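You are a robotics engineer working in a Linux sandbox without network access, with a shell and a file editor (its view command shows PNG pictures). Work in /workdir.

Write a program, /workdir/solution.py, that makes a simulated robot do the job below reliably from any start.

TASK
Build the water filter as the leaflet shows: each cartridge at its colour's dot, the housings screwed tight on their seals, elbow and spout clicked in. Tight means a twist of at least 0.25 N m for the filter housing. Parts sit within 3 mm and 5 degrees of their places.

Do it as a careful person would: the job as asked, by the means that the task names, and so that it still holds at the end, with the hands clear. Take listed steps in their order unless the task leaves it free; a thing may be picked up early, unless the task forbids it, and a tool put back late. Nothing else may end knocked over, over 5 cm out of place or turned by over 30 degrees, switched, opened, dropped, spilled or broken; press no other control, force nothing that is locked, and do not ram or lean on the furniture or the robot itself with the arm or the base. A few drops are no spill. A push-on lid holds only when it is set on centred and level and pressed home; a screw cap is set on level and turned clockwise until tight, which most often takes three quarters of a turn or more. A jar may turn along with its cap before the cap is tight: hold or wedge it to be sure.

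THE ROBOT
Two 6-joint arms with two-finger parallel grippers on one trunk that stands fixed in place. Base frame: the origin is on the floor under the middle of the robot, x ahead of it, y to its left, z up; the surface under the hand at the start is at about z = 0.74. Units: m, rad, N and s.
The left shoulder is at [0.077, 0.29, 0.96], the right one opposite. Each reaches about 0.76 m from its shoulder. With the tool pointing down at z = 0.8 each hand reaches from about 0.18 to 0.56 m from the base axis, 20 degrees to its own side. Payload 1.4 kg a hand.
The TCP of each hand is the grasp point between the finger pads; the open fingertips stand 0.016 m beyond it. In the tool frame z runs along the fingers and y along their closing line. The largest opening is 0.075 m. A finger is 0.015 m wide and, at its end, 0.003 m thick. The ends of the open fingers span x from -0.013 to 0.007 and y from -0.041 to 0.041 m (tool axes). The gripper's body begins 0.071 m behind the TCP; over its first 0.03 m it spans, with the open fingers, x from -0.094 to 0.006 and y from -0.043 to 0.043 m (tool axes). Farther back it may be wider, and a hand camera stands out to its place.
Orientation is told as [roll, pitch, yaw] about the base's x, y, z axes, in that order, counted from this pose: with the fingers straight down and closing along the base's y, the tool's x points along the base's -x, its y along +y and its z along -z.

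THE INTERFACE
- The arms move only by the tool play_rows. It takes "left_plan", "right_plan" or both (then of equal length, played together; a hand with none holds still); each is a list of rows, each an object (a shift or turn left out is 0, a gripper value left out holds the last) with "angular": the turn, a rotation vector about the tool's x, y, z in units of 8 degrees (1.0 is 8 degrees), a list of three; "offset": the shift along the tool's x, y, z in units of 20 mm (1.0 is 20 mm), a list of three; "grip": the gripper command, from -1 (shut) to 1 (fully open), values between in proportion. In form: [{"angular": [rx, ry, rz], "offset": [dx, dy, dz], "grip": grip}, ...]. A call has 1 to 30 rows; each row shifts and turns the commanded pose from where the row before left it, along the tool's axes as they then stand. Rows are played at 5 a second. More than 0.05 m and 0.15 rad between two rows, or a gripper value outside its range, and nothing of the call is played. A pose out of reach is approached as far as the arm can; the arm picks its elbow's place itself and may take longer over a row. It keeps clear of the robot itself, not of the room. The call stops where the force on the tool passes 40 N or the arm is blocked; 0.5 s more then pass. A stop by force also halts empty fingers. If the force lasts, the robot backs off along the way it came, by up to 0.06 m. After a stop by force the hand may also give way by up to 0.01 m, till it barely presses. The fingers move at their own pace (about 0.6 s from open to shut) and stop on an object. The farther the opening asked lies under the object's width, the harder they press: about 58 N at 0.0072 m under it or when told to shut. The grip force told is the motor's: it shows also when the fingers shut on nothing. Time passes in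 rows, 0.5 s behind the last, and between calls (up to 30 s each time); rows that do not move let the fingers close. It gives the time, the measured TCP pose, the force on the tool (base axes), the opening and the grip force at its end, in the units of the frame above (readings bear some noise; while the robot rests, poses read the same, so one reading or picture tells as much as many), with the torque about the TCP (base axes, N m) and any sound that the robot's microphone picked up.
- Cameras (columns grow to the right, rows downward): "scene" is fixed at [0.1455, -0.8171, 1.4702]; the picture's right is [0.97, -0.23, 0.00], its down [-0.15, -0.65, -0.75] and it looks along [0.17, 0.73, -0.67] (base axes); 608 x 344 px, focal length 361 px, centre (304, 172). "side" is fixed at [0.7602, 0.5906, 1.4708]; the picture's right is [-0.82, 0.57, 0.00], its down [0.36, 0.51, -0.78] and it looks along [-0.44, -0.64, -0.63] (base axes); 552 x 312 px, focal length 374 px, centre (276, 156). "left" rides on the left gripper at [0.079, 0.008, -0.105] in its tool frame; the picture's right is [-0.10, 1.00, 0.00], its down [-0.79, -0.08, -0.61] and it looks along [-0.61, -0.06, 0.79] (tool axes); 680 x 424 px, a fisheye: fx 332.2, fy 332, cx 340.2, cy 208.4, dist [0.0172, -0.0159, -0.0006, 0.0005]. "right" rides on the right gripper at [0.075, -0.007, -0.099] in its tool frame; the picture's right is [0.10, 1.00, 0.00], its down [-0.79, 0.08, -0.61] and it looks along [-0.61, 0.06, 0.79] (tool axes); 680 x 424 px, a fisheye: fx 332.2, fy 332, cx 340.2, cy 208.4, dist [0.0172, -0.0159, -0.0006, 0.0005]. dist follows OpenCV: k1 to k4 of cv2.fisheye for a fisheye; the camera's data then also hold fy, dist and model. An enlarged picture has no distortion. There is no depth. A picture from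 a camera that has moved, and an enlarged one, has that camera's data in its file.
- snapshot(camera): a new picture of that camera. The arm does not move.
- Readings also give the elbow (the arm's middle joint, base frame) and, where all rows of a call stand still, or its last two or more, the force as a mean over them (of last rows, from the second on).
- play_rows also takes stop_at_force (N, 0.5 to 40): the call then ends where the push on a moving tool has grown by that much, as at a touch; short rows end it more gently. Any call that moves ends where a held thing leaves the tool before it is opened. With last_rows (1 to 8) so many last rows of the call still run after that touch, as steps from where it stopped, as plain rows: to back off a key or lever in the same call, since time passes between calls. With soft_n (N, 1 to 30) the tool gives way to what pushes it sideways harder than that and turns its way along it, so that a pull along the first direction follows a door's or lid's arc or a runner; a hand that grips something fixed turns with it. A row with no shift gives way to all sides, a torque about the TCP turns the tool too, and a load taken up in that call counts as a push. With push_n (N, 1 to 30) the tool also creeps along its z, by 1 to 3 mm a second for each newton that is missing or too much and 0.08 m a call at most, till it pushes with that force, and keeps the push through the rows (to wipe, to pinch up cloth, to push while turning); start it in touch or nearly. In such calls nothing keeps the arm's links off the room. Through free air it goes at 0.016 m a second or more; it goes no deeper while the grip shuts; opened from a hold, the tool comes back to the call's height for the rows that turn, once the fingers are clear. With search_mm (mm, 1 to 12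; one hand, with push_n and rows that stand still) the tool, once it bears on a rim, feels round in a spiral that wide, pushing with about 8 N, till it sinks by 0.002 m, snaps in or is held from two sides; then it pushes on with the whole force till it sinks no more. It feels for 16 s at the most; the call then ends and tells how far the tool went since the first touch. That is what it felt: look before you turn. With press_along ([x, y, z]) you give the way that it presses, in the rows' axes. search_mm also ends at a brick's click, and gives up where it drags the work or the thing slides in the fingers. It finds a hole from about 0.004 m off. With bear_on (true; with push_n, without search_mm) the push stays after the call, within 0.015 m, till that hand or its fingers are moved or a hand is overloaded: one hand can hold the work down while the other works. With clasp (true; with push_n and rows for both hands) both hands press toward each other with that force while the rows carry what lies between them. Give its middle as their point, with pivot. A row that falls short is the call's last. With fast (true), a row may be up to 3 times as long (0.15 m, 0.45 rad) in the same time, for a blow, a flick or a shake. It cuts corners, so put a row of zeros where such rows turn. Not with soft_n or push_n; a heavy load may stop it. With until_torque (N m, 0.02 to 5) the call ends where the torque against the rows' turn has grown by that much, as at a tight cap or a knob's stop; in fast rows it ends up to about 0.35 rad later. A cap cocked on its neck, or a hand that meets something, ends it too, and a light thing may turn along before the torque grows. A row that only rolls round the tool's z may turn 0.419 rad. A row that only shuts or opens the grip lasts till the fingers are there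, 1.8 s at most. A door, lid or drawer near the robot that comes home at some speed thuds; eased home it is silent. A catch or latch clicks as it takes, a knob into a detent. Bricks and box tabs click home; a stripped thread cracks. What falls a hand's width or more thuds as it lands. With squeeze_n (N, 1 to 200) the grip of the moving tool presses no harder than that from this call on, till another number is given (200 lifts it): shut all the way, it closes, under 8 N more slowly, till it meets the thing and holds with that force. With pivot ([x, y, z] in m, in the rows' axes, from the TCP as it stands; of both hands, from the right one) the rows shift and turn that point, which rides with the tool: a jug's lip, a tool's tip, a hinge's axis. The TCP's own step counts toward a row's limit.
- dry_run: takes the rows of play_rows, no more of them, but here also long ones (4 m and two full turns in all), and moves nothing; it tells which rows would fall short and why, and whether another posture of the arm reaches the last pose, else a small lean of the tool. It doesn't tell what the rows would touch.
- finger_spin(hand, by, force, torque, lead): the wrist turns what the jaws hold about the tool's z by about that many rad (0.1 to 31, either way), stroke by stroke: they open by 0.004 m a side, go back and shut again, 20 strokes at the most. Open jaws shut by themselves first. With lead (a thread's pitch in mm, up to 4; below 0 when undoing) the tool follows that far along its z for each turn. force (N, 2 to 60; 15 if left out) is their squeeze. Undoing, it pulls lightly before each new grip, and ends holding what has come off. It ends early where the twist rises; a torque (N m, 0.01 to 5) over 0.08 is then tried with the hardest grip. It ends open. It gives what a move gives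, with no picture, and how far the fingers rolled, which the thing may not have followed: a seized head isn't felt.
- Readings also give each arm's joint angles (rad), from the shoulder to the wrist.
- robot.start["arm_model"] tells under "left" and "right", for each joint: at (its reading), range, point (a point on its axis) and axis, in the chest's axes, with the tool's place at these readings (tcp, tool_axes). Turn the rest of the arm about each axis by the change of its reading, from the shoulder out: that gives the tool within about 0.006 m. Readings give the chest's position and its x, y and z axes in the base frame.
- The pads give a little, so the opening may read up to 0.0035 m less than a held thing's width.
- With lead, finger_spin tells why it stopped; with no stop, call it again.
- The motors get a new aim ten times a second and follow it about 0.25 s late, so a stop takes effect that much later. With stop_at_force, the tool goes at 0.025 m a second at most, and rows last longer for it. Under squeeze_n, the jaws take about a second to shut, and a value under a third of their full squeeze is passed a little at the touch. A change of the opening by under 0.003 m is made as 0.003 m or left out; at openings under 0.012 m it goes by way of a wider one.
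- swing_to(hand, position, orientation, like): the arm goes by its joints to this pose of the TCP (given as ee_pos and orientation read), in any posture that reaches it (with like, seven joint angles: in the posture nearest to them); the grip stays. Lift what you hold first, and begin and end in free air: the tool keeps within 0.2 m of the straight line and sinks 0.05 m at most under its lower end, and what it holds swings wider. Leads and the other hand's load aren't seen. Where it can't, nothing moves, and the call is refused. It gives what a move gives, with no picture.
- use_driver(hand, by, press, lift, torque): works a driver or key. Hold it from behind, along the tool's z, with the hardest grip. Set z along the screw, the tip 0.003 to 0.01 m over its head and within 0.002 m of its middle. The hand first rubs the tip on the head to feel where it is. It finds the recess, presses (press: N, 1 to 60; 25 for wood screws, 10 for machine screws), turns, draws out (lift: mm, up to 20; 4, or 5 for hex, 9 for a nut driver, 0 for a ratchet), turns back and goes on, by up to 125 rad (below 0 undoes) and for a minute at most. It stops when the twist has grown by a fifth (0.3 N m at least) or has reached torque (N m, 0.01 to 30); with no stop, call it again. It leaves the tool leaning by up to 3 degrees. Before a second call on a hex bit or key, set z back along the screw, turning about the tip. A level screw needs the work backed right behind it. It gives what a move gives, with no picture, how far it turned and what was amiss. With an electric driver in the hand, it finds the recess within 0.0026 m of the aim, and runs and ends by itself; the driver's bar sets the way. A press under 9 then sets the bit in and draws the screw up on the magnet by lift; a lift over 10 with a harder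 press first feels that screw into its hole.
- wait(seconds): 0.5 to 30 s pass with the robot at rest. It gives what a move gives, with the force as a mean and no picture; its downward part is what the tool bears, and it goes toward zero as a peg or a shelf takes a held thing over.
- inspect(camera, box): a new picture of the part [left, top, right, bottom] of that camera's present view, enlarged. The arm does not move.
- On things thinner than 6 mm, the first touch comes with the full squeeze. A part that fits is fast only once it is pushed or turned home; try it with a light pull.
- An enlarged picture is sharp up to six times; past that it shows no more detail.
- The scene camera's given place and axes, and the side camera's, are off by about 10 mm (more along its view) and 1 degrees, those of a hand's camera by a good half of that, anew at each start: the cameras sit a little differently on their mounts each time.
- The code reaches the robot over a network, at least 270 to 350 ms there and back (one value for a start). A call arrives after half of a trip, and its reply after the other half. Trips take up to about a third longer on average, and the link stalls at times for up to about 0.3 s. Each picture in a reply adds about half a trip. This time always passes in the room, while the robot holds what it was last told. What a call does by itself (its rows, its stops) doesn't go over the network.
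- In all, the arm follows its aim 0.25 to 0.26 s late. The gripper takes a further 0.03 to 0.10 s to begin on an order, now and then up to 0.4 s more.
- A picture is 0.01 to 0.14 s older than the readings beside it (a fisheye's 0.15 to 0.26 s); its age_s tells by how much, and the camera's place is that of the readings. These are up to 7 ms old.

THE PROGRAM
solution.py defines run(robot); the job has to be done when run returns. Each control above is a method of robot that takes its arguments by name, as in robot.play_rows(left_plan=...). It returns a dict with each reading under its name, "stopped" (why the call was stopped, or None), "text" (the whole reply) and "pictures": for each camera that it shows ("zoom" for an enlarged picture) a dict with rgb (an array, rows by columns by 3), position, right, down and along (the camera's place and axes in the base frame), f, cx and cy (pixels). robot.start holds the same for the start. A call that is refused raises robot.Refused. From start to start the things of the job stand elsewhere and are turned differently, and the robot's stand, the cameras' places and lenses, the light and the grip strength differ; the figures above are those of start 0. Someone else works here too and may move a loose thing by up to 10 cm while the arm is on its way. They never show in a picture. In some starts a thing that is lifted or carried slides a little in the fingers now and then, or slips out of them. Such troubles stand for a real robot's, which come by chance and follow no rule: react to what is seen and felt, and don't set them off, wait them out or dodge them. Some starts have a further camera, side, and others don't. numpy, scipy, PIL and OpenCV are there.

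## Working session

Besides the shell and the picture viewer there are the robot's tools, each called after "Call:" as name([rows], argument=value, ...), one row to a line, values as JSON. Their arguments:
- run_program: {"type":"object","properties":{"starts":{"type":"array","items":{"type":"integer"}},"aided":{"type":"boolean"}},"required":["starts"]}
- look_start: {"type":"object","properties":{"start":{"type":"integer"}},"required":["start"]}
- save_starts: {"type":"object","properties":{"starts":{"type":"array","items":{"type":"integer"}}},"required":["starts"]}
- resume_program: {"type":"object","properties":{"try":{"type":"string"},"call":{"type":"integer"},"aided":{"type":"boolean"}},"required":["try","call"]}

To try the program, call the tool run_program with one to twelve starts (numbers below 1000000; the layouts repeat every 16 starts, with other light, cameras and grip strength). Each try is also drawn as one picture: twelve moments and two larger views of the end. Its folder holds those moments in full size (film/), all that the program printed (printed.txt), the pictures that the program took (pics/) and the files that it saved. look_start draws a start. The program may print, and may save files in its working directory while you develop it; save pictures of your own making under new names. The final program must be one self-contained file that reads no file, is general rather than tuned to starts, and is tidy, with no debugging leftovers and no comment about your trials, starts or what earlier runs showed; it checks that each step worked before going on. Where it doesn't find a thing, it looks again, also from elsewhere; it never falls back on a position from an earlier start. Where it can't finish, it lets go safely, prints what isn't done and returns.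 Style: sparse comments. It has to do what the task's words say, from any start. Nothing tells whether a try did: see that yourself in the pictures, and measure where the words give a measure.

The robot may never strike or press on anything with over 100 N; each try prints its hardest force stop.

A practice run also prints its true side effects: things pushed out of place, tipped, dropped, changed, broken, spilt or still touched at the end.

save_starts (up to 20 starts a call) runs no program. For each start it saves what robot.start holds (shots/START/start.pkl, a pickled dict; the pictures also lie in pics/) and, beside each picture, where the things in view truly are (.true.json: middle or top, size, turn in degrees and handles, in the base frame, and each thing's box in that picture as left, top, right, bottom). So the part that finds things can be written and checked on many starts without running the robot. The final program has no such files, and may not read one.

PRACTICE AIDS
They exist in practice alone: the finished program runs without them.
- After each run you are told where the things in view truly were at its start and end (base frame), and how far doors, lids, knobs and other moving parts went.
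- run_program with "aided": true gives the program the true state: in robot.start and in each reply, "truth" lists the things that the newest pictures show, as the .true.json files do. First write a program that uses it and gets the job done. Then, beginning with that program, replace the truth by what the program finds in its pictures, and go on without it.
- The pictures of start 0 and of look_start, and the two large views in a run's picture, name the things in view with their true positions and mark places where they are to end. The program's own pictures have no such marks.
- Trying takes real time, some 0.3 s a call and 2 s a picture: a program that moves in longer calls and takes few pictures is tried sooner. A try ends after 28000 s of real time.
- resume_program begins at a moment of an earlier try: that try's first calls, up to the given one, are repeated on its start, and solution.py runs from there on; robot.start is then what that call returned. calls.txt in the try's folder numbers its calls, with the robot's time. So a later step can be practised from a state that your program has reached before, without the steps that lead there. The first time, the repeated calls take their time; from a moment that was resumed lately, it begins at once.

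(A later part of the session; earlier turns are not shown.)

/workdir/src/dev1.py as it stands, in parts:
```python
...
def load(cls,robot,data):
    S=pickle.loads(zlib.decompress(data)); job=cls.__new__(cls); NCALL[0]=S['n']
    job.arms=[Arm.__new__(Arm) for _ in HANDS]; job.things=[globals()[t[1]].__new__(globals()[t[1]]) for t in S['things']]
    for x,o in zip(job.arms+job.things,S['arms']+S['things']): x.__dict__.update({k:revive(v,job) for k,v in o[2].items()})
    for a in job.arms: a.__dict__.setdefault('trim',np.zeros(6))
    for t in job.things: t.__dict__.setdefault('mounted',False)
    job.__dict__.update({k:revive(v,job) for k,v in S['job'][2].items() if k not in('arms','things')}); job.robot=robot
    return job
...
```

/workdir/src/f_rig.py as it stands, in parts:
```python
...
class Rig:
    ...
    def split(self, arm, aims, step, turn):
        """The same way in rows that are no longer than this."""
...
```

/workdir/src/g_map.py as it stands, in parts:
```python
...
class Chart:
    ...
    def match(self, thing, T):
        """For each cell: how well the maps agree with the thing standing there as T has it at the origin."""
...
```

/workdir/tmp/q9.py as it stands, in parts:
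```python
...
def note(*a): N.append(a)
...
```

```bash
cd /workdir && cat src/e_arm.py src/f_rig.py; cat tmp/lib.py tmp/n.sh tmp/tr.py tmp/hs.py
```

```text
# ---------------------------------------------------------------- the arms

OPEN = 0.075
BAND = np.array([3.3, 12.5, 9, 9.5, 6, 5.5]) * 1e-3
STIFFNESS = np.array([80.0, 80, 80, 10, 10, 10])
FRICTION = BAND * STIFFNESS
FLEX = np.array([0, 0.3, 0.3, 5, 5, 5]) * 1e-3
BACKLASH = np.array([2.5, 1.5, 0.4, 0.4, 1.0, 0.5]) * 1e-3

# Balls round the links: the link, its place before and over the shoulder with all joints at zero, radius.
LINK_BALLS = np.array([
    [0, -0.02, -0.04, 0.05], [0, 0, 0, 0.05], [1, 0, 0.07, 0.045], [1, 0, 0.14, 0.045], [1, 0, 0.2, 0.048],
    [1, 0, 0.264, 0.058], [2, -0.05, 0.28, 0.052], [2, -0.06, 0.34, 0.043], [2, -0.06, 0.4, 0.043],
    [2, -0.06, 0.455, 0.043], [2, -0.06, 0.509, 0.048], [3, -0.085, 0.545, 0.038], [3, -0.112, 0.583, 0.044],
    [3, -0.06, 0.583, 0.044]])
LINK_MASS = np.array([0, 0, 0.3, 0.3, 0.3, 0.3, 0.2, 0.2, 0.2, 0.2, 0.2, 0.2, 0.25, 0.4])
# Balls in a finger: x, distance behind its inner face, z, radius.
FINGER_BALLS = np.array([[x, y, z, r] for z, y, r, xs in (
    (0.0135, 0.001, 0.0025, (0.004, -0.0035)), (0.005, 0.0015, 0.0032, (0.003, -0.005, -0.012)),
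    (-0.004, 0.003, 0.004, (0.002, -0.009, -0.02)), (-0.015, 0.0045, 0.005, (0.001, -0.013, -0.027)),
    (-0.027, 0.008, 0.007, (-0.001, -0.018, -0.035)), (-0.042, 0.012, 0.01, (-0.004, -0.027, -0.05)),
    (-0.06, 0.016, 0.013, (-0.006, -0.033, -0.06, -0.085))) for x in xs])
BODY_BALLS = np.array(
    [[x, y, -0.082, 0.014] for x in np.linspace(-0.083, -0.005, 5) for y in (-0.032, 0.032)]
    + [[x, y, -0.086, 0.017] for x in (-0.079, -0.044, -0.009) for y in (-0.011, 0.011)]
    + [[-0.044, 0, -0.12, 0.042], [0.008, 0, -0.128, 0.016], [0.034, 0, -0.128, 0.016], [0.06, 0, -0.128, 0.016],
       [0.091, 0, -0.121, 0.032]])


def hand_balls(width):
    balls = np.vstack([FINGER_BALLS, FINGER_BALLS * [1, -1, 1, 1], BODY_BALLS])
    side = np.repeat([0.5, -0.5, 0], [len(FINGER_BALLS)] * 2 + [len(BODY_BALLS)])
    return balls[:, :3] + (side * width)[..., None] * EY, balls[:, 3]


class Arm:
    """One arm: its readings, its commanded joints, and how its true joints differ from the read ones."""

    def __init__(self, name, start):
        self.name, self.side = name, 1 if name == 'left' else -1
        self.chest = pose(Rotation.from_matrix(np.array(start['chest axes']).T).as_matrix(), start['chest position'])
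        self.model = start['arm_model'][name]
        self.chain = self.motors = Chain(self.model, self.chest)
        zero = self.chain.frames(np.zeros(6))
        shoulder = apply(zero[1], self.chain.point[1])
        self.links = [(int(k), apply(inv(zero[int(k)]), shoulder + self.chest[:3, :3] @ [x, 0, z]))
                      for k, x, z, _ in LINK_BALLS]
        self.offset, self.trim, self.flex, self.backlash = np.zeros(6), np.zeros(6), FLEX, BACKLASH
        self.read(start)
        self.lens = View(start['pictures'][name])
        self.mount = inv(self.chain.fk(self.reading)) @ self.lens.T
        self.aim, self.sense, self.torque = self.reading.copy(), np.zeros(6), np.zeros(6)
        self.held, self.grasp, self.span = None, None, 0.0

    def read(self, reply):
        q = np.array(reply[self.name + '_joint angles'])[Chain.USED]
        R = Rotation.from_euler('xyz', reply[self.name + '_orientation']).as_matrix() @ DOWN
        T = self.motors.fk(q)
        weight = np.array([3.0, 3.0, 3.0, 0.8, 0.8, 0.8]) * 1e3
        J = self.motors.jacobian(q, T[:3, 3]) * weight[:, None]
        miss = np.r_[reply[self.name + '_ee_pos'] - T[:3, 3], rotvec(R @ T[:3, :3].T)] * weight
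        self.reading = q + np.linalg.solve(J.T @ J + np.eye(6) * 1e6, J.T @ miss)
        self.width = reply[self.name + '_gripper_width']
        self.force = np.array(reply[self.name + '_force'])
        self.moment = np.array(reply[self.name + '_moment'])

    def footing(self, x):
        """A small move of the whole arm about its foot."""
        return shift(self.motors.point[0]) @ nudge(x) @ shift(-self.motors.point[0])

    def link_places(self, frames):
        return np.stack([apply(frames[k], p) for k, p in self.links], -2)

    def weight_torque(self, q):
        frames = self.chain.frames(q)
        hand = apply(frames[-1] @ self.chain.home, [-0.035, 0, -0.09])
        places = np.concatenate([self.link_places(frames), hand[..., None, :]], -2)
        borne = np.r_[LINK_MASS, 0.75] * (np.r_[LINK_BALLS[:, 0], 5] >= np.arange(6)[:, None])
        points, axes = self.chain.axes(q)
        lever = borne @ places - borne.sum(1)[:, None] * points
        return dot(np.cross(lever, -9.81 * EZ), axes)

    def error(self, q, sense):
        """sense: the way that each joint last moved. The trim holds near the posture in which it was measured."""
        return self.offset + self.trim + self.flex * (self.weight_torque(q) - self.torque) - self.backlash * sense

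    @property
    def q(self):
        return self.reading + self.error(self.reading, self.sense)

    @property
    def T(self):
        return self.chain.fk(self.q)

    def strength(self, q, at, way=-EZ):
        """The hardest push at a point that the soft joints give before the robot takes the arm for blocked."""
        points, axes = self.chain.axes(q)
        lead = axes * (dot(np.cross(axes, at - points), way) / STIFFNESS)[..., None]
        trail = np.cross(lead, self.chain.fk(q)[..., None, :3, 3] - points).sum(-2)
        return 1 / np.maximum(lengths(trail) / 0.1, lengths(lead.sum(-2)) / 0.3)

    def balls(self, q, width=None, load=None):
        """Middles and radii of the balls round the links, the hand and its load."""
        hand, radii = hand_balls(self.width if width is None else width)
        if load is None and self.held:
            load = self.held.balls_from(self.grasp)
        if load is not None and len(load):
            hand, radii = np.vstack([hand, load[:, :3]]), np.r_[radii, load[:, 3]]
        frames = self.chain.frames(q)
        places = np.concatenate([self.link_places(frames), apply(frames[-1] @ self.chain.home, hand)], -2)
        return places, np.r_[LINK_BALLS[:, 3], radii]


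# ---------------------------------------------------------------- the room

class Solid:
    """A box (three half sizes) or a cylinder along z (radius and half length)."""

    def __init__(self, T, half):
        self.T, self.half = T, np.asarray(half, float)

    def moved(self, T):
        return Solid(T @ self.T, self.half)

    def distance(self, p):
        x, y, z = np.moveaxis(np.abs((p - self.T[:3, 3]) @ self.T[:3, :3]), -1, 0)
        d = [each - half for each, half in zip([x, y, z] if len(self.half) == 3 else [np.sqrt(x * x + y * y), z], self.half)]
        return np.sqrt(sum(np.maximum(each, 0) ** 2 for each in d)) + np.minimum(np.max(d, 0), 0)


def box(low, high):
    low, high = np.asarray(low, float), np.asarray(high, float)
    return Solid(shift((low + high) / 2), (high - low) / 2)


def rod(a, b, r):
    a, b = np.asarray(a, float), np.asarray(b, float)
    return Solid(frame(b - a, [0.3, 0.9, 0.1], (a + b) / 2), [r, norm(b - a) / 2])


def ball_gaps(a, ra, b, rb):
    """Least gap between two sets of balls, for each pose."""
    if a.ndim == 3 and len(a) > 50:
        b = np.broadcast_to(b, a.shape[:1] + b.shape[-2:])
        return np.concatenate([ball_gaps(a[k:k + 50], ra, b[k:k + 50], rb) for k in range(0, len(a), 50)])
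    square = dot(a, a)[..., :, None] + dot(b, b)[..., None, :] - 2 * a @ np.swapaxes(b, -1, -2)
    return (np.sqrt(np.abs(square, out=square), out=square) - (ra[:, None] + rb)).min((-1, -2))


def arm_gaps(a, ra, b, rb):
    """The same for the two arms, whose links the robot keeps farther apart than their hands."""
    padded = lambda r: r + 0.013 * (np.arange(len(r)) < len(LINK_BALLS))
    return ball_gaps(a, padded(ra), b, padded(rb))


def solid_gaps(places, radii, solids, far=0.05):
    """Least gap between balls and the table or these solids, for each pose."""
    flat, r = places.reshape(-1, 3), np.broadcast_to(radii, places.shape[:-1]).ravel()
    least = np.minimum(flat[:, 2] - r - TABLE, far)
    square = dot(flat, flat)
    for solid in solids:
        c = solid.T[:3, 3]
        near = np.flatnonzero(square - 2 * flat @ c + c @ c < (norm(solid.half) + r + far) ** 2)
        least[near] = np.minimum(least[near], solid.distance(flat[near]) - r[near])
    return least.reshape(places.shape[:-1]).min(-1)


TRUNK = [box([-0.08, -0.455, 0.795], [0.17, 0.455, 0.868]), rod([-0.04, 0, 0.86], [-0.04, 0, 1.7], 0.04)]


class Space:
    """The free room of one arm among solids and the other arm."""

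    def __init__(self, arm, solids, other=None, width=None, load=None):
        self.arm, self.solids, self.width, self.load = arm, TRUNK + list(solids), width, load
        self.other = other

    def clearance(self, q, margin=0.02):
        q = np.atleast_2d(q)
        out = np.full(len(q), -1.0)
        reachable = np.flatnonzero(self.arm.chain.margin(q) > margin)
        for part in np.array_split(reachable, len(reachable) // 400 + 1):
            if not len(part):
                continue
            places, radii = self.arm.balls(q[part], self.width, self.load)
            least = solid_gaps(places[:, 4:], radii[4:], self.solids)
            hand = len(LINK_BALLS)
            least = np.minimum(least, ball_gaps(places[:, hand:], radii[hand:], places[:, :9], radii[:9]))
            if self.other is not None:
                least = np.minimum(least, arm_gaps(places, radii, *self.other))
            out[part] = least
        return out

    def clearance_at(self, T):
        return self.clearance(self.arm.chain.ik(T))

    def passable(self, a, b, need):
        """need: the clearance wanted at a, on the way, and at b."""
        length = joint_length(b - a)
        t = np.linspace(0, 1, int(length / 0.015) + 3)
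        wanted = np.minimum(need[1], np.minimum(need[0] + 0.15 * t * length, need[2] + 0.15 * (1 - t) * length))
        q = a + t[:, None] * (b - a)
        return all((self.clearance(q[k::4], -0.5) >= wanted[k::4]).all() for k in (2, 0, 1, 3) if k < len(q))

    def route(self, a, b, rng, room=0.02):
        """Joint waypoints of a free way from a to b, or None."""
        nodes = np.array([a, b])
        blocked, checked = set(), set()
        for batch in range(5):
            need = np.minimum(self.clearance(nodes, -0.5) - 0.002, room)
            cost = joint_length(nodes[:, None] - nodes) + 0.03 + 4 * (room - need)
            for _ in range(150):
                for i, j in blocked:
                    cost[i, j] = cost[j, i] = np.inf
                way = shortest_way(cost)
                if way is None:
                    break
                for i, j in zip(way[:-1], way[1:]):
                    if (i, j) in checked:
                        continue
                    if not self.passable(nodes[i], nodes[j], (need[i], room, need[j])):
                        blocked.add((i, j))
                        break
                    checked.add((i, j))
                else:
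                    return nodes[way]
            nodes = np.vstack([nodes, self.detours(a, b, rng, room + 0.005, batch),
                               *(self.exits(end, rng, room, batch) for end in (a, b))])
        return None

    def detours(self, a, b, rng, room, wider):
        chain, n = self.arm.chain, 120
        t = np.clip(rng.uniform(-0.4, 1.4, (n, 1)), 0, 1)
        T = chain.fk(a + t * (b - a) + rng.normal(0, 0.08 * wider, (n, 6)))
        T[:, :3, 3] += (rng.normal(0, 0.02 + 0.02 * wider, (n, 3)) + EZ * rng.uniform(0, 0.16, (n, 1))
                        - T[:, :3, 2] * rng.uniform(0, 0.08, (n, 1)))
        q = chain.ik(T)
        return q[self.clearance(q) >= room][:14 + 8 * wider]

    def exits(self, q, rng, room, wider):
        """Freer postures that can be got to straight from a narrow place."""
        T, here = self.arm.chain.fk(q), self.clearance(q, -0.5)[0]
        if here > room + 0.005:
            return np.zeros((0, 6))
        near = q + rng.normal(size=(200, 6)) * rng.uniform(0.02, 0.25, (200, 1))
        if not wider:
            near = self.arm.chain.ik(np.array([move(T, d) for move in (backed, raised) for d in (0.03, 0.06, 0.12)]))
        free = self.clearance(near)
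        order = [k for k in np.argsort(joint_length(near - q) - 8 * np.minimum(free, room + 0.005))[:25] if free[k] > here + 0.003]
        good = (near[k] for k in order if self.passable(q, near[k], (here - 0.002, room, free[k] - 0.002)))
        return np.reshape(list(islice(good, 3)), (-1, 6))


def joint_length(dq):
    return np.sqrt(((dq * [0.5, 0.5, 0.4, 0.25, 0.2, 0.15]) ** 2).sum(-1))


def shortest_way(cost):
    """Nodes from the first to the second."""
    total, before = cost[0].copy(), np.zeros(len(cost), int)
    for _ in range(4):
        through = total[:, None] + cost
        better = through.min(0) < total - 1e-9
        before[better], total[better] = through.argmin(0)[better], through.min(0)[better]
    if not np.isfinite(total[1]):
        return None
    way = [1]
    while way[-1]:
        way.append(int(before[way[-1]]))
    return way[::-1]


# ---------------------------------------------------------------- moving

class Trouble(Exception):
    """A step did not go as planned."""


class Stopped(Trouble):
    """The robot ended a move at a force or a torque."""


class Short(Trouble):
    """The robot did not go all the way."""


class NoWay(Trouble):
    """No free way was found."""


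class Lost(Trouble):
    """A thing is not where it was taken to be."""

    def __init__(self, thing, why='is not where it was'):
        super().__init__(f'the {thing.name} {why}')
        self.thing = thing


class Rig:
    """The robot's controls, in terms of true poses."""

    def __init__(self, robot):
        self.robot = robot
        self.left, self.right = self.arms = [Arm(name, robot.start) for name in HANDS]
        self.rng = np.random.default_rng(1)
        self.heard = ''

    def other(self, arm):
        return self.right if arm is self.left else self.left

    def call(self, control, moving=None, **arguments):
        try:
            reply = getattr(self.robot, control)(**arguments)
        except self.robot.Refused as refusal:
            raise Trouble(f'{control} was refused: {refusal}')
        self.heard += str(reply.get('heard', ''))
        stopped = reply.get('stopped') or ''
        if 'left_ee_pos' in reply:
            for arm in self.arms:
                arm.read(reply)
        if stopped and moving:
            moving.aim, moving.sense, moving.torque = moving.reading.copy(), np.zeros(6), np.zeros(6)
        for arm in self.arms:
            if arm.held and (arm.width < 0.4 * arm.span or arm is moving and 'left the tool' in stopped):
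                part, arm.held = arm.held, None
                part.T = shift(arm.T[:3, 3] * [1, 1, 0]) @ part.rests[0][0]
                raise Lost(part, 'slipped out of the fingers')
        if stopped and moving:
            raise Stopped(f'the {moving.name} arm was {stopped}')
        return reply

    def rows(self, arm, aims):
        T = arm.chain.fk(np.vstack([arm.aim, aims]))
        steps = inv(T[:-1]) @ T[1:]
        return [{'offset': (D[:3, 3] / 0.02).tolist(), 'angular': (rotvec(D) / np.radians(8)).tolist()}
                for D in steps]

    def split(self, arm, aims, step, turn):
        """The same way in rows that are no longer than this."""
        out, last = [], arm.aim
        for aim in aims:
            T = arm.chain.fk(np.linspace(last, aim, 9))
            D = inv(T[:-1]) @ T[1:]
            size = max(lengths(D[:, :3, 3]).max() / step, lengths(rotvec(D)).max() / turn)
            out.extend(np.linspace(last, aim, int(8 * size) + 2)[1:])
            last = aim
        return np.array(out)

    def play(self, arm, aims, step=0.035, turn=0.135, **options):
        """Commands these joint angles one after the other."""
        aims = self.split(arm, aims, step, turn)
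        for first in range(0, len(aims), 30):
            part = aims[first:first + 30]
            rows, arm.aim = self.rows(arm, part), part[-1]
            reply = self.call('play_rows', arm, **{arm.name + '_plan': rows}, **options)
            if 'out of reach' in reply['text']:
                arm.aim = arm.reading + np.clip(arm.aim - arm.reading, -BAND, BAND)
                raise Short(f'the {arm.name} arm fell short')
        return reply

    def follow(self, arm, way, free=True, torque=0.0, **options):
        """Goes along true joint angles, leading each joint by its friction and by the torque that it is to give.

        free: nothing is touched, so what the arm falls short by is made up for in the next move.
        """
        way = np.atleast_2d(way)
        if np.isnan(way).any():
            raise Trouble(f'a pose is out of reach of the {arm.name} arm')
        aims, last = [], arm.q
        for q, arm.torque in zip(way, np.broadcast_to(torque, way.shape)):
            moved = np.abs(q - last) > 0.0015
            arm.sense, last = np.where(moved, np.sign(q - last), arm.sense), np.where(moved, q, last)
            aims.append(q - arm.error(q, arm.sense) + arm.sense * BAND + arm.torque / STIFFNESS)
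        reply = self.play(arm, aims, **options)
        if free:
            arm.aim = arm.aim + 0.6 * np.clip(arm.q - way[-1], -0.04, 0.04)
        return reply

    def line(self, arm, goal, step=0.012, turn=0.1, **options):
        start = arm.T
        distance, angle = gap(start, goal)
        n = int(max(distance / step, angle / turn)) + 1
        return self.follow(arm, arm.chain.ik(blend(start, goal, np.arange(1, n + 1) / n)), **options)

    def settle(self, arm, goal, way, within=0.001, point=(0, 0, 0), tries=4):
        """Comes up to a pose along this way again and again, till this point of the tool is where goal has it."""
        q, aim = arm.chain.ik(goal), apply(goal, point)
        run_up = q - arm.chain.ik(shift(-0.005 * way) @ goal)
        run_up = np.where(run_up < 0, -1, 1) * np.maximum(np.abs(run_up), BAND)
        for _ in range(tries):
            miss = apply(arm.T, point) - aim
            if norm(miss - 0.6 * way * (way @ miss)) < within and gap(arm.T, goal)[1] < 0.015:
                break
            self.follow(arm, q - run_up * np.array([[1], [1], [0.5], [0]]))
        return norm(apply(arm.T, point) - aim)

    def grip(self, arm, width, squeeze=200):
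        row = {'grip': float(np.clip(2 * width / OPEN - 1, -1, 1))}
        return self.call('play_rows', arm, **{arm.name + '_plan': [row]}, squeeze_n=squeeze)

    def look(self, arm, at=None, size=0.1):
        """A picture of the hand's camera; with at, enlarged to show size metres round that point."""
        camera = arm.T @ arm.mount
        if at is None:
            pic = self.call('snapshot', camera=arm.name)['pictures'][arm.name]
        else:
            p = apply(inv(camera), at)
            half = np.clip(arm.lens.f[0] * np.arctan(size / norm(p)), 40, 190)
            middle = np.clip(arm.lens.pixel(p), half, [arm.lens.w - half, arm.lens.h - half])
            part = [int(round(v)) for v in np.r_[middle - half, middle + half]]
            pic = self.call('inspect', camera=arm.name, box=part)['pictures']['zoom']
        view = View(pic)
        view.arm, view.reading, view.sense, view.width, view.T = arm, arm.reading, arm.sense, arm.width, camera
        block_gripper(view, inv(arm.mount), arm.width)
        block_trunk(view)
        other = self.other(arm)
        block_gripper(view, inv(camera) @ other.T, other.width)
        places, radii = other.balls(other.q, load=np.zeros((0, 4)))
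        block_balls(view, places[radii > 0.014], radii[radii > 0.014])
        return view
import pickle,glob,json,time,sys
exec(''.join(open('/workdir/src/'+f).read() for f in sorted(__import__('os').listdir('/workdir/src')) if f[1]=='_'))
np.set_printoptions(precision=4,suppress=True,linewidth=200)
def draw(fit,sc=1.0,ims=None):
    out=[]
    for k,(view,place,rows,uv,n) in enumerate(fit.outlines()):
        im=cv2.resize(view.rgb[:,:,::-1].copy(),None,fx=sc,fy=sc,interpolation=cv2.INTER_CUBIC) if ims is None else ims[k]
        if len(rows):
          d,g=best_edges(*edge_peaks(view,uv,n,rows,2*view.zoom**.5),0,2*view.zoom**.5)
          for p,dd,gg in zip(uv,d,g):
            cv2.circle(im,tuple(int(round(((a+.5)*sc-.5)*4)) for a in p),5,(0,255,0) if abs(dd)<1.2 and gg>0.25 else (0,0,255),-1,cv2.LINE_AA,2)
        out.append(im)
    return out
def mont(ims,cols=2,name='tmp/m.png',sc=1):
    h=max(i.shape[0] for i in ims); w=max(i.shape[1] for i in ims)
    ims=[cv2.copyMakeBorder(i,0,h-i.shape[0],0,w-i.shape[1],0) for i in ims]
    while len(ims)%cols: ims.append(ims[0]*0)
    m=np.vstack([np.hstack(ims[i:i+cols]) for i in range(0,len(ims),cols)])
    cv2.imwrite(name,cv2.resize(m,None,fx=sc,fy=sc,interpolation=cv2.INTER_AREA))
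def toolT(d,h): return pose(Rotation.from_euler('xyz',d[h+'_orientation']).as_matrix()@DOWN,d[h+'_ee_pos'])

def oldviews(run,arms):
    out=[]
    for l in pickle.load(open(run+'/log.pkl','rb'))['log']:
        if l['cam'] not in HANDS: continue
        a=arms[HANDS.index(l['cam'])]; a.read(l['read']); v=View(l['pic']); v.arm,v.reading,v.width,v.tag,v.truth=a,a.reading.copy(),a.width,l['tag'],l['truth']; out.append(v)
    return out
def unpack(d,arms):
    v=View.__new__(View); v.__dict__.update(d); v.rgb=cv2.imdecode(d['rgb'],1); v.arm=arms[HANDS.index(d['arm'])]
    v.blocked=np.full((v.h,v.w),9.,np.float16); v.sense=getattr(v,'sense',np.zeros(6))
    block_gripper(v,inv(v.arm.mount),v.width); return v
def survey(run):
    D=pickle.load(open(run+'/survey.pkl','rb')); arms=[Arm(h,D['start']) for h in HANDS]
    th={}
    for ts in D['truth']:
        for t in ts or []: th[t['name'],tuple(t['centre'])]=t
    return arms,[unpack(d,arms) for d in D['views']],list(th.values()),D

def calibrated(run):
    import os
    arms,V,th,D=survey(run); f=run+'/cal2.pkl'
    if not os.path.exists(f):
        for a in arms: fit_mount(a,[v for v in V if v.arm is a][:6])
        for v in V: v.T=camera_pose(v)
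        c=Cell.__new__(Cell); c.arms=arms; S={}; B=c.learn(V,S,D['B']); B=c.learn(V,S,B)
        pickle.dump(([(a.offset,a.flex,a.mount,a.chain.__dict__,a.fingers) for a in arms],B),open(f,'wb'))
    C,B=pickle.load(open(f,'rb'))
    for a,c in zip(arms,C):
        a.offset,a.flex,a.mount,_,a.fingers=c; a.chain=Chain.__new__(Chain); a.chain.__dict__.update(c[3])
    for v in V: v.T=camera_pose(v); v.blocked[:]=9; block_gripper(v,inv(v.arm.mount),v.width)
    b=[t for t in th if 'base' in t['name']][0]; G=B@inv(pose(rot(EZ*np.radians(b['yaw'])),b['centre'][:2]+[.74]))
    for t in th: t['p']=apply(G,t['centre']); t['a']=np.radians(t['yaw'])+np.arctan2(G[1,0],G[0,0])
    return arms,V,th,B

def offline(run,cls=None):
    """a planner with things placed from the survey pictures (cached)"""
    import os
    arms,V,th,B=calibrated(run); D=pickle.load(open(run+'/survey.pkl','rb'))
    class R: start=D['start']
    c=(cls or Planner)(R); c.left,c.right=c.arms=arms; c.base.T=B; f=run+'/things.pkl'
    for a in arms: a.reading=c.parked(a); a.width=OPEN
    if not os.path.exists(f):
        c.close_looks=lambda *a:V; c.scan=lambda *a:[]
        try: c.search(V)
        except Trouble as e: print(e)
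        dots = apply(B, SEATS * [1, 0, 0] + [0, DOT_Y, PLATE[2]])
        print(run,colour_names([colour_at(V, d + ball_ring(0, 0.004, 0, 5)[:, :3]) for d in dots]),end=' ')
        sh=colour_names([colour_at(V, apply(k.T, ball_ring(0.085, 0.0135, 0, 8)[:, :3])) for k in c.cartridges])
        for k,s in zip(c.cartridges,sh): k.name=s+' '+k.name
        for t in c.things[1:]:
            if t.T is not None:
                m=apply(t.T,t.middle if t is not c.leaflet else [.0965,0,0]); print(round(1000*min(norm((m-u['p'])[:2]) for u in th if t.name.split()[0] in u['name'])),end=' ')
        print(flush=True)
        pickle.dump([(t.name,t.T) for t in c.things],open(f,'wb'))
    for t,(n,T) in zip(c.things,pickle.load(open(f,'rb'))): t.name,t.T=n,T
    c.unseen=[]
    return c
RUNS=sorted(glob.glob('runs/009_start*'))+sorted(glob.glob('runs/010_start*'))
def zooms(f):
    D=pickle.load(open(f,'rb')); A=[type('A',(),dict(mount=D['mount'][h],name=h)) for h in HANDS]
    return [unpack(d,A) for d in D['views']],D
NOFILE=1
exec(open('/workdir/src/dev1.py').read())
def note(*a): print(*a)
def ck(f,cls=None): return load(cls or globals().get('Job',Hands),None,open(f,'rb').read())
def ck_at(run,n):
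    """state at call n: the checkpoint before it, with the arms as the log has them"""
    f=[x for x in sorted(glob.glob(run+'/ck*')) if int(x[-8:-4])<=n][-1]; c=ck(f)
    for l in pickle.load(open(run+'/log.pkl','rb')):
        if l['n']>n: break
        if 'left_ee_pos' in l['r']:
            for a in c.arms: a.read(l['r'])
        if 'aim' in l: a=getattr(c,l['arm']); a.aim=l['aim']; a.trim=np.zeros(6)
    NCALL[0]=n; return c
def keep(c,name):
    import os
    save(c); os.replace(f'ck{NCALL[0]:04d}.pkl',name)
def views_from(run,c,a,b,kinds=('snapshot',)):
    """the hand pictures of calls a..b, posed with c's calibration"""
    from PIL import Image
    files=sorted(f for f in glob.glob(run+'/pics/*.png') if not f.split('/')[-1].startswith('000')); out=[]; k=0
    sense={h:np.zeros(6) for h in HANDS}; last={}
    keepstate=[(x.reading,x.width,x.trim,x.torque) for x in c.arms]
    for l in pickle.load(open(run+'/log.pkl','rb')):
        if l['name'] not in('snapshot','inspect'): continue
        f=files[k]; k+=1
        if not(a<=l['n']<=b) or l['name'] not in kinds or l['k']['camera'] not in HANDS: continue
        pic=json.load(open(f[:-4]+'.json')); pic['rgb']=np.array(Image.open(f).convert('RGB'))
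        for x in c.arms: x.trim=np.zeros(6); x.torque=np.zeros(6)
        arm=getattr(c,l['k']['camera']); v=View(pic)
        rd=LASTREAD(run,l['n'])
        for x in c.arms: x.read(rd)
        v.arm,v.reading,v.sense,v.width,v.n,v.truth=arm,arm.reading,np.zeros(6),arm.width,l['n'],l['r'].get('truth')
        v.T=camera_pose(v); block_trunk(v); block_gripper(v,inv(arm.mount),arm.width); o=c.other(arm); block_gripper(v,inv(v.T)@o.T,o.width)
        P,R=o.balls(o.q,load=np.zeros((0,4))); block_balls(v,P[R>.014],R[R>.014]); out.append(v)
    for x,s in zip(c.arms,keepstate): x.reading,x.width,x.trim,x.torque=s
    return out
_L={}
def LASTREAD(run,n):
    if run not in _L: _L[run]=pickle.load(open(run+'/log.pkl','rb'))
    return [l['r'] for l in _L[run] if l['n']<=n and 'left_ee_pos' in l['r']][-1]
#!/bin/sh
# n.sh run from to [width]
grep -vE "\] (base|sink)" runs/$1/note.txt | awk -F'[][]' -v a=$2 -v b=$3 '$2>=a && $2<=b' | sed -E 's/ +/ /g; s/([0-9]\.[0-9]{2})[0-9]+/\1/g' | cut -c1-${4:-170}
import pickle,sys,numpy as np
run,name,a,b=sys.argv[1],sys.argv[2],int(sys.argv[3]),int(sys.argv[4])
last=None
for l in pickle.load(open('runs/'+run+'/log.pkl','rb')):
    if a<=l['n']<=b and l['name'] in('inspect','snapshot'):
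        t=[(np.round(np.array(x['centre'])*1e3).astype(int).tolist(),x.get('yaw')) for x in l['r'].get('truth') or [] if name in x['name']]
        if t and t!=last: print(l['n'],l['k'].get('camera'),t); last=t
import cv2,numpy as np,sys
H=int(sys.argv[1]); cols=int(sys.argv[2]); ims=[]
for f in sys.argv[3:]:
    im=cv2.imread(f if f.startswith('/') or f.startswith('tmp') else '/workdir/runs/'+f)
    if im.shape[0]==680 and im.shape[1]%680==0: ims+=np.hsplit(im,im.shape[1]//680)
    else: ims.append(im)
ims=[cv2.resize(i,(int(i.shape[1]*H/i.shape[0]),H),interpolation=cv2.INTER_AREA) for i in ims]
rows=[np.hstack(ims[i:i+cols]) for i in range(0,len(ims),cols)]; W=max(r.shape[1] for r in rows)
cv2.imwrite('/workdir/tmp/m.png',np.vstack([cv2.copyMakeBorder(r,0,0,0,W-r.shape[1],0) for r in rows]))
```

```bash
cd /workdir && sh tmp/n.sh 057_start65 657 780 220; ls runs/057_start65 | head -100
```

```text
[657] DONE elbow [('blue inlet elb', [-160.1, 9.4, 54.0], 131.0, [0.03, 0.01, 0.04])]
[657] CHECKPOINT
[660] pick spout right 0.58 [0.18 0.85 0. ]
[666] seize [-0.24 0.94 -1.35 -1.06 -2.96 -0.30] 0.01 0.01
[668] gauge spout 0.77 79 [ 1.57 -0.23 0.21 -6.21 -13.44 -0.19] [ 0. 0. 0. -0. -0. -0. -0. -0. -0.]
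[668] hand over spout right
[672] gauge spout 0.82 80 [-0.08 0.15 0.14 4.19 4.44 -1.49 ] [ 0. 0. 0. 0. 0. -0. 0. 0. -0.]
[675] gauge first 0.59 188
[675] gauge spout 0.59 188 [ 0.68 -0.57 -2.47 -45.53 -15.40 2.80 ] [ 0. 0. 0. 0.68 0.81 0.62 -3.14 1.27 -0.05]
[679] seize [-0.59 0.08 0.50 -2.94 2.77 -2.66 ] 0.01 0.01
[682] gauge first 0.47 94
[682] gauge spout 0.47 94 [ 1.64 0.67 3.43 32.13 40.87 -33.86] [ 0. 0. 0. 0. 0. -0. -0. -0. 0.]
[684] gauge first 0.43 228
[684] gauge spout 0.53 215 [-12.41 0.99 -7.89 9.00 26.35 34.31] [ 0. 0. 0. -0.56 -0.37 -1.48 0.27 -0.07 0.28]
[691] gauge first 0.5 114
[691] gauge spout 0.62 97 [ 1.61 -1.31 7.78 10.88 -2.21 8.41] [ 0.33 0.09 1.30 0.03 0.04 -1.03 0.38 -0.19 -1.14 ]
[695] gauge first 0.49 99
[695] gauge spout 0.49 99 [ -0.80 0.69 -1.61 -5.87 -16.76 -38.19] [-0.14 -0.04 0.72 0.10 0.54 0.51 0.44 0.57 -0.00]
[699] gauge spout 0.64 92 [-0.25 -0.31 0.11 -8.48 -8.33 -7.46] [ 0.82 0.59 0.20 -0.67 0.11 0.03 0.23 -0.22 0.81]
[706] left 1.2
[706] CHECKPOINT
[706] strength 21.48 32
[709] gauge first 0.47 128
[709] gauge spout 0.47 128 [-0.37 0.71 -0.98 18.49 -6.90 3.73] [ 0.36 -0.25 -0.51 0.38 -0.04 0.25 1.13 1.15 0.26]
[710] snap 10 [ 0. 0. -1.] [ -1.56 2.43 0.77 -0.97 -0.66 -15.09] [ 2.2 -2. 12.6]
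[711] snap 12 [ 0. 0. -1.] [ -0.11 1.44 -1.07 -14.16 -13.80 -10.88] [-2.8 2.2 11.1]
[715] gauge first 0.34 141
[715] gauge spout 0.61 157 [ 2.64 0.18 0.10 -83.64 -23.11 104.73] [-0.90 1.35 0.47 0.03 -0.65 0.47 0.85 -2.76 0.97]
[716] snap 14 [ 0. 0. -1.] [-0.11 -1.39 -1.66 -7.16 -3.91 2.26] [ 2.1 -4.2 11.5]
[717] snap 16 [ 0. 0. -1.] [-0.52 -0.31 -3.12 3.19 -2.75 -2.94] [ 1.8 -1.2 16.7]
[721] gauge first 0.51 125
[721] gauge spout 0.51 125 [ 0.36 -0.14 -2.01 -3.45 -15.95 10.26] [ 0.23 -0.45 -1.23 0.35 1.33 0.38 1.58 -1.28 1.38]
[722] SOUND heard: snap ['stopped', 'text', 'time_s', 'chest position', 'chest axes', 'heard', 'truth', 'pictures']
[722] snap 18 [ 0. 0. -1.] [ 0.84 -1.43 -4.70 -9.59 -9.23 -9.50] [-1.7 2.8 14.9]
[728] on base spout [0.42, 0.44, 0.54, 0.35, 0.41, 0.39] 178 [ 152.03 8.11 29.90 4.39 10.32 -142.21]
[729] DONE spout [('swan-neck spou', [193.4, 1.5, 125.0], 123.0, [0.09, 0.01, 0.18])]
[729] CHECKPOINT
calls.txt
ck0050.pkl
ck0107.pkl
ck0139.pkl
ck0183.pkl
ck0216.pkl
ck0246.pkl
ck0281.pkl
ck0372.pkl
ck0497.pkl
ck0583.pkl
ck0645.pkl
ck0657.pkl
ck0706.pkl
ck0729.pkl
f061_gauge.jpg
f066_gauge.jpg
f078_onbase.jpg
f092_onbase.jpg
f106_onbase.jpg
f117_gauge.jpg
f122_gauge.jpg
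f126_gauge.jpg
f138_onbase.jpg
f150_gauge.jpg
f155_gauge.jpg
f167_onbase.jpg
f182_onbase.jpg
f196_gauge.jpg
f201_gauge.jpg
f215_onbase.jpg
f224_gauge.jpg
f229_gauge.jpg
f245_onbase.jpg
f258_gauge.jpg
f264_gauge.jpg
f280_onbase.jpg
f289_gauge.jpg
f297_gauge.jpg
f304_gauge.jpg
f320_aim.jpg
f371_onbase.jpg
f386_gauge.jpg
f395_gauge.jpg
f401_gauge.jpg
f409_gauge.jpg
f426_aim.jpg
f496_onbase.jpg
f508_gauge.jpg
f513_gauge.jpg
f518_gauge.jpg
f532_aim.jpg
f582_onbase.jpg
f594_gauge.jpg
f598_gauge.jpg
f602_gauge.jpg
f611_gauge.jpg
f615_gauge.jpg
f618_gauge.jpg
f627_gauge.jpg
f634_gauge.jpg
f648_gauge.jpg
f656_onbase.jpg
f668_gauge.jpg
f672_gauge.jpg
f675_gauge.jpg
f682_gauge.jpg
f684_gauge.jpg
f691_gauge.jpg
f695_gauge.jpg
f699_gauge.jpg
f709_gauge.jpg
f715_gauge.jpg
f721_gauge.jpg
f728_onbase.jpg
film
film.png
log.pkl
note.txt
pics
printed.txt
solution.py
```

```bash
cd /workdir && python tmp/hs.py 440 4 057_start65/f695_gauge.jpg 057_start65/f699_gauge.jpg 057_start65/f709_gauge.jpg 057_start65/f715_gauge.jpg 057_start65/f721_gauge.jpg 057_start65/f728_onbase.jpg; python tmp/tr.py 057_start65 spout 680 730;python tmp/tr.py 057_start65 base 680 730
```

```text
682 left [([491, 143, 1157], -12.0)]
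684 right [([491, 143, 1156], -12.0)]
689 left [([342, 174, 883], 126.0)]
691 right [([343, 173, 883], 126.0)]
693 left [([339, 168, 891], 126.0)]
697 left [([341, 170, 890], 124.0)]
707 left [([340, 171, 866], 124.0)]
712 left [([340, 171, 866], 123.0)]
721 right [([340, 172, 866], 123.0)]
726 left [([340, 171, 865], 123.0)]
682 left [([468, 26, 770], 131.0)]
```

View /workdir/tmp/m.png

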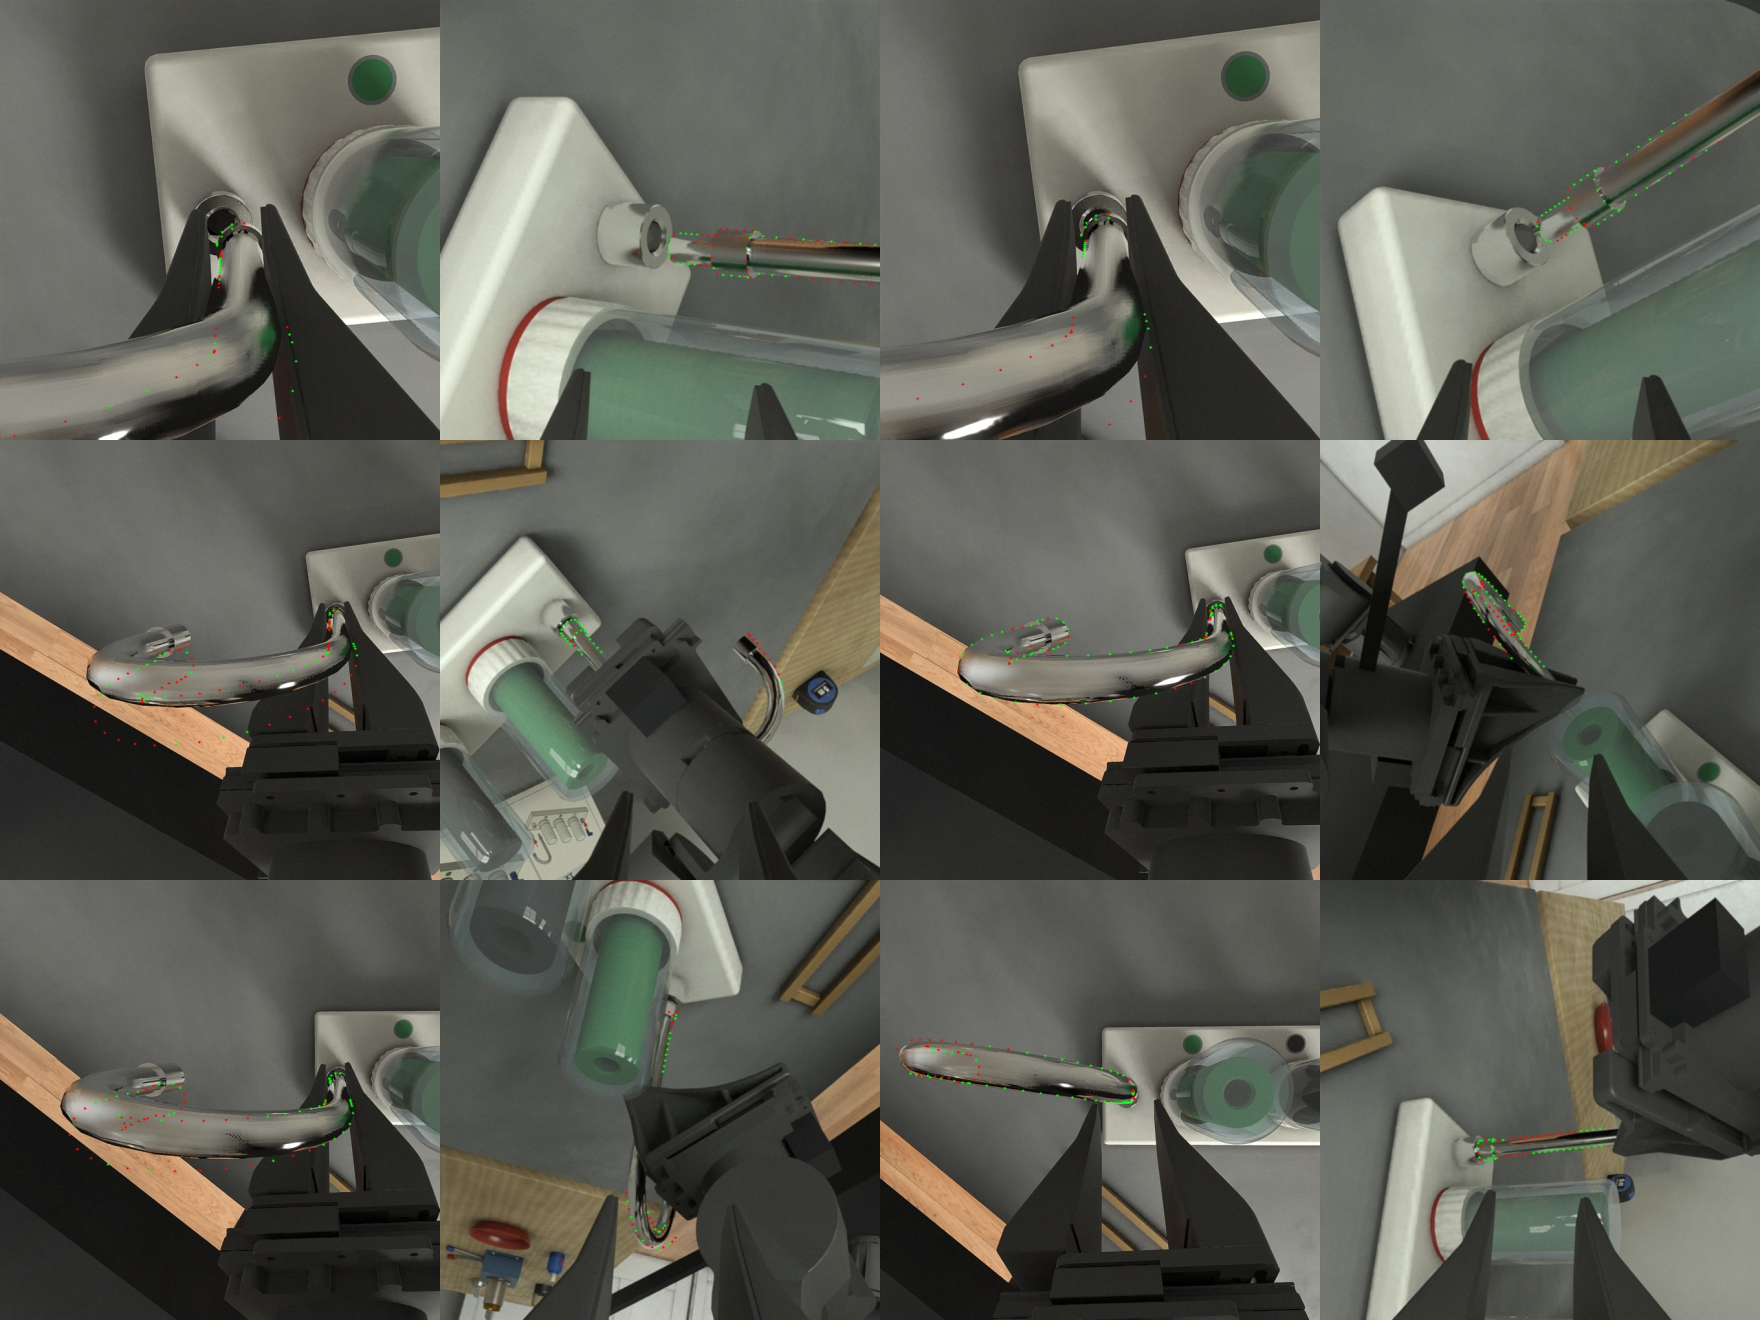

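```bash
cd /workdir && cat > tmp/p3.py <<'E'
import pickle,sys,glob,re,numpy as np
for run in sorted(glob.glob('runs/%s_start*'%sys.argv[1])):
    notes=[(int(m.group(1)),m.group(2)) for m in (re.match(r'\[(\d+)\] (.*)',l) for l in open(run+'/note.txt')) if m]
    L=pickle.load(open(run+'/log.pkl','rb'))
    for name,key in (('elbow','elbow'),('spout','spout')):
        g=[n for n,t in notes if t.startswith('gauge '+name)]
        d=[n for n,t in notes if t.startswith('DONE '+name)]
        if not g: continue
        ev=[]; by=None; last=None
        for l in L:
            th=l['r'].get('truth') or []
            for t in th:
                if 'base' in t['name']: by=t['yaw']
            if l['n']<g[0] or d and l['n']>d[0] or l['name'] not in('inspect','snapshot'): continue
            for t in th:
                if key in t['name'] and t['centre'][2]<(0.9 if name=='spout' else 0.83) and t['size'][2]>(0.17 if name=='spout' else 0.035):
                    e=(round(t['centre'][2]*1e3),int((t['yaw']-by+90)%180-90))
                    if e!=last: ev.append((l['n'],'%d:%+d'%(e[0]%100,e[1]))); last=e
        for n,t in notes:
            if g[0]<=n<=(d[0] if d else 9999):
                if t.startswith('strength'): ev.append((n-.1,'S%.0f'%float(t.split()[2])))
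                if t.startswith('SOUND heard: snap'): ev.append((n,'SNAP'))
                if t.startswith('TROUBLE'): ev.append((n,'T'))
        print(run[-2:],name,' '.join(e for _,e in sorted(ev)))
E
python tmp/p3.py 057; python tmp/p3.py 049
```

```text
65 elbow 75:-55 20:+0 18:+0 S22 95:+1 SNAP 94:+0
65 spout 73:-37 83:-5 91:-5 90:-7 S32 66:-7 66:-8 SNAP 65:-8
66 elbow 77:+28 78:+28 22:+0 21:+0 S32 95:+1 SNAP 94:+1
66 spout 75:+1 90:+0 89:+0 S10 67:+1 66:+2 T S29 66:+1 SNAP 65:+1
69 elbow 73:+46 74:+46 18:+0 17:+0 S16 94:-1 95:-1 SNAP 94:+0
69 spout 74:+15 91:+0 90:+0 89:+0 S11 66:+0 66:+1 T S23 67:+1 66:+1 SNAP 65:+1
70 elbow 77:-37 16:+0 S32 95:+0 SNAP 94:+1
70 spout 68:-14 86:+0 85:+1 89:+0 S11 66:+0 66:+1 T S14 67:+1 66:-1 SNAP 65:+0
71 elbow 73:+31 74:+32 20:-1 S32 95:+0 SNAP 94:+0
71 spout 75:+4 90:-1 89:-1 88:-1 87:+0 88:+0 S11 66:+0 65:+0 66:+0 T S32 67:+0 66:+0 SNAP 65:-1
72 elbow 74:-27 18:+0 17:+0 S32 95:+0 SNAP 94:+0
72 spout 62:-2 91:+0 90:+0 S10 67:+0 66:+0 66:+1 T S19 67:+1 66:+1 T S19 66:+0 T S19 67:+0 SNAP 65:-1
74 elbow 77:+3 19:+0 S17 95:+1 SNAP 94:+0
74 spout 66:-11 91:+0 S15 66:-1 SNAP 65:+0
76 elbow 66:-20 18:-1 17:-1 18:-1 19:-1 S17 95:-1 SNAP 94:+0
76 spout 68:-33 91:+0 90:-1 S27 66:+0 66:-1 SNAP 65:-1
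77 elbow 77:+19 78:+18 16:+1 22:+0 S30 95:-1 SNAP 94:+0
77 spout 73:+19 87:+1 86:+1 85:+1 91:+0 92:+0 S13 67:+1 66:+1 65:+1 SNAP
78 elbow 77:-21 21:+0 S31 95:+1 SNAP 94:+1
78 spout 74:-26 89:-1 81:-2 T 81:-4 82:-6 T 95:-8 94:-8 90:-9 89:-9 88:-10 T 47:-39 73:-39 91:+0 S20 66:-1 66:-2 SNAP 65:-2
80 elbow 74:-29 20:-1 20:+0 S18 95:-1 SNAP 94:+0
80 spout 68:+1 91:+0 S13 66:+1 T S20 68:+1 66:+1 SNAP 65:+1
49 elbow 76:-55 19:+0 S21 SNAP 94:+4
49 spout 74:-37 91:+0 S34 SNAP 65:-1
50 elbow 78:+28 79:+28 19:+0 18:+0 S34 SNAP 94:+2
50 spout 74:+1 89:+0 88:+0 88:+1 89:+1 S11 66:-2 T S29 SNAP 65:+0
54 elbow 72:-34 20:-1 S34 SNAP 94:+0
54 spout 66:-15 87:-1 86:-1 S11 66:+0 T S17 T S17 78:+1 88:+28 88:+76 T 47:+89 70:+89 87:-1 88:-1 S15 66:+2 T S15 SNAP 65:+2
55 elbow 73:+33 18:+1 S34 SNAP 94:+0
55 spout 74:+6 92:+2 93:+2 92:+1 93:+1 S11 66:-2 T S34 SNAP 65:-1
57 elbow 76:+3 78:+3 18:+0 S34 SNAP 94:+0
57 spout 70:+29 89:-1 88:-1 S34 SNAP 65:-1
59 elbow 77:+21 78:+21 19:-1 S14 SNAP 94:+0
59 spout 71:-7 91:+0 90:+0 S28 SNAP 65:+0
60 elbow 69:-20 18:+0 S19 SNAP 94:+2
60 spout 70:-32 83:+3 82:+3 86:+0 94:+0 T 95:+0 94:+0 S25 SNAP 65:-1
61 elbow 73:+18 15:+0 16:+0 T 17:-1 18:-1 S31 SNAP 94:-2
61 spout 73:+18 87:+0 86:+0 89:+0 90:+0 S13 SNAP 65:+1
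62 elbow 77:-22 16:-1 17:-1 S31 SNAP 94:-1
62 spout 72:-26 83:+85 87:+85 S23 SNAP 66:+85 66:+86 T 47:+79 T
64 elbow 74:-29 17:-1 S20 SNAP 94:-3
64 spout 69:+2 89:-1 S13 66:+1 T S20 SNAP 65:-1
67 elbow 74:-2 75:-2 20:+0 S21 SNAP 94:+0
67 spout 75:+31 92:+0 S18 SNAP 65:-1
68 elbow 76:-30 21:+0 20:+0 S34 SNAP 94:+1
68 spout 69:-4 89:+0 88:+0 87:+0 89:+0 S12 SNAP 65:+1
```

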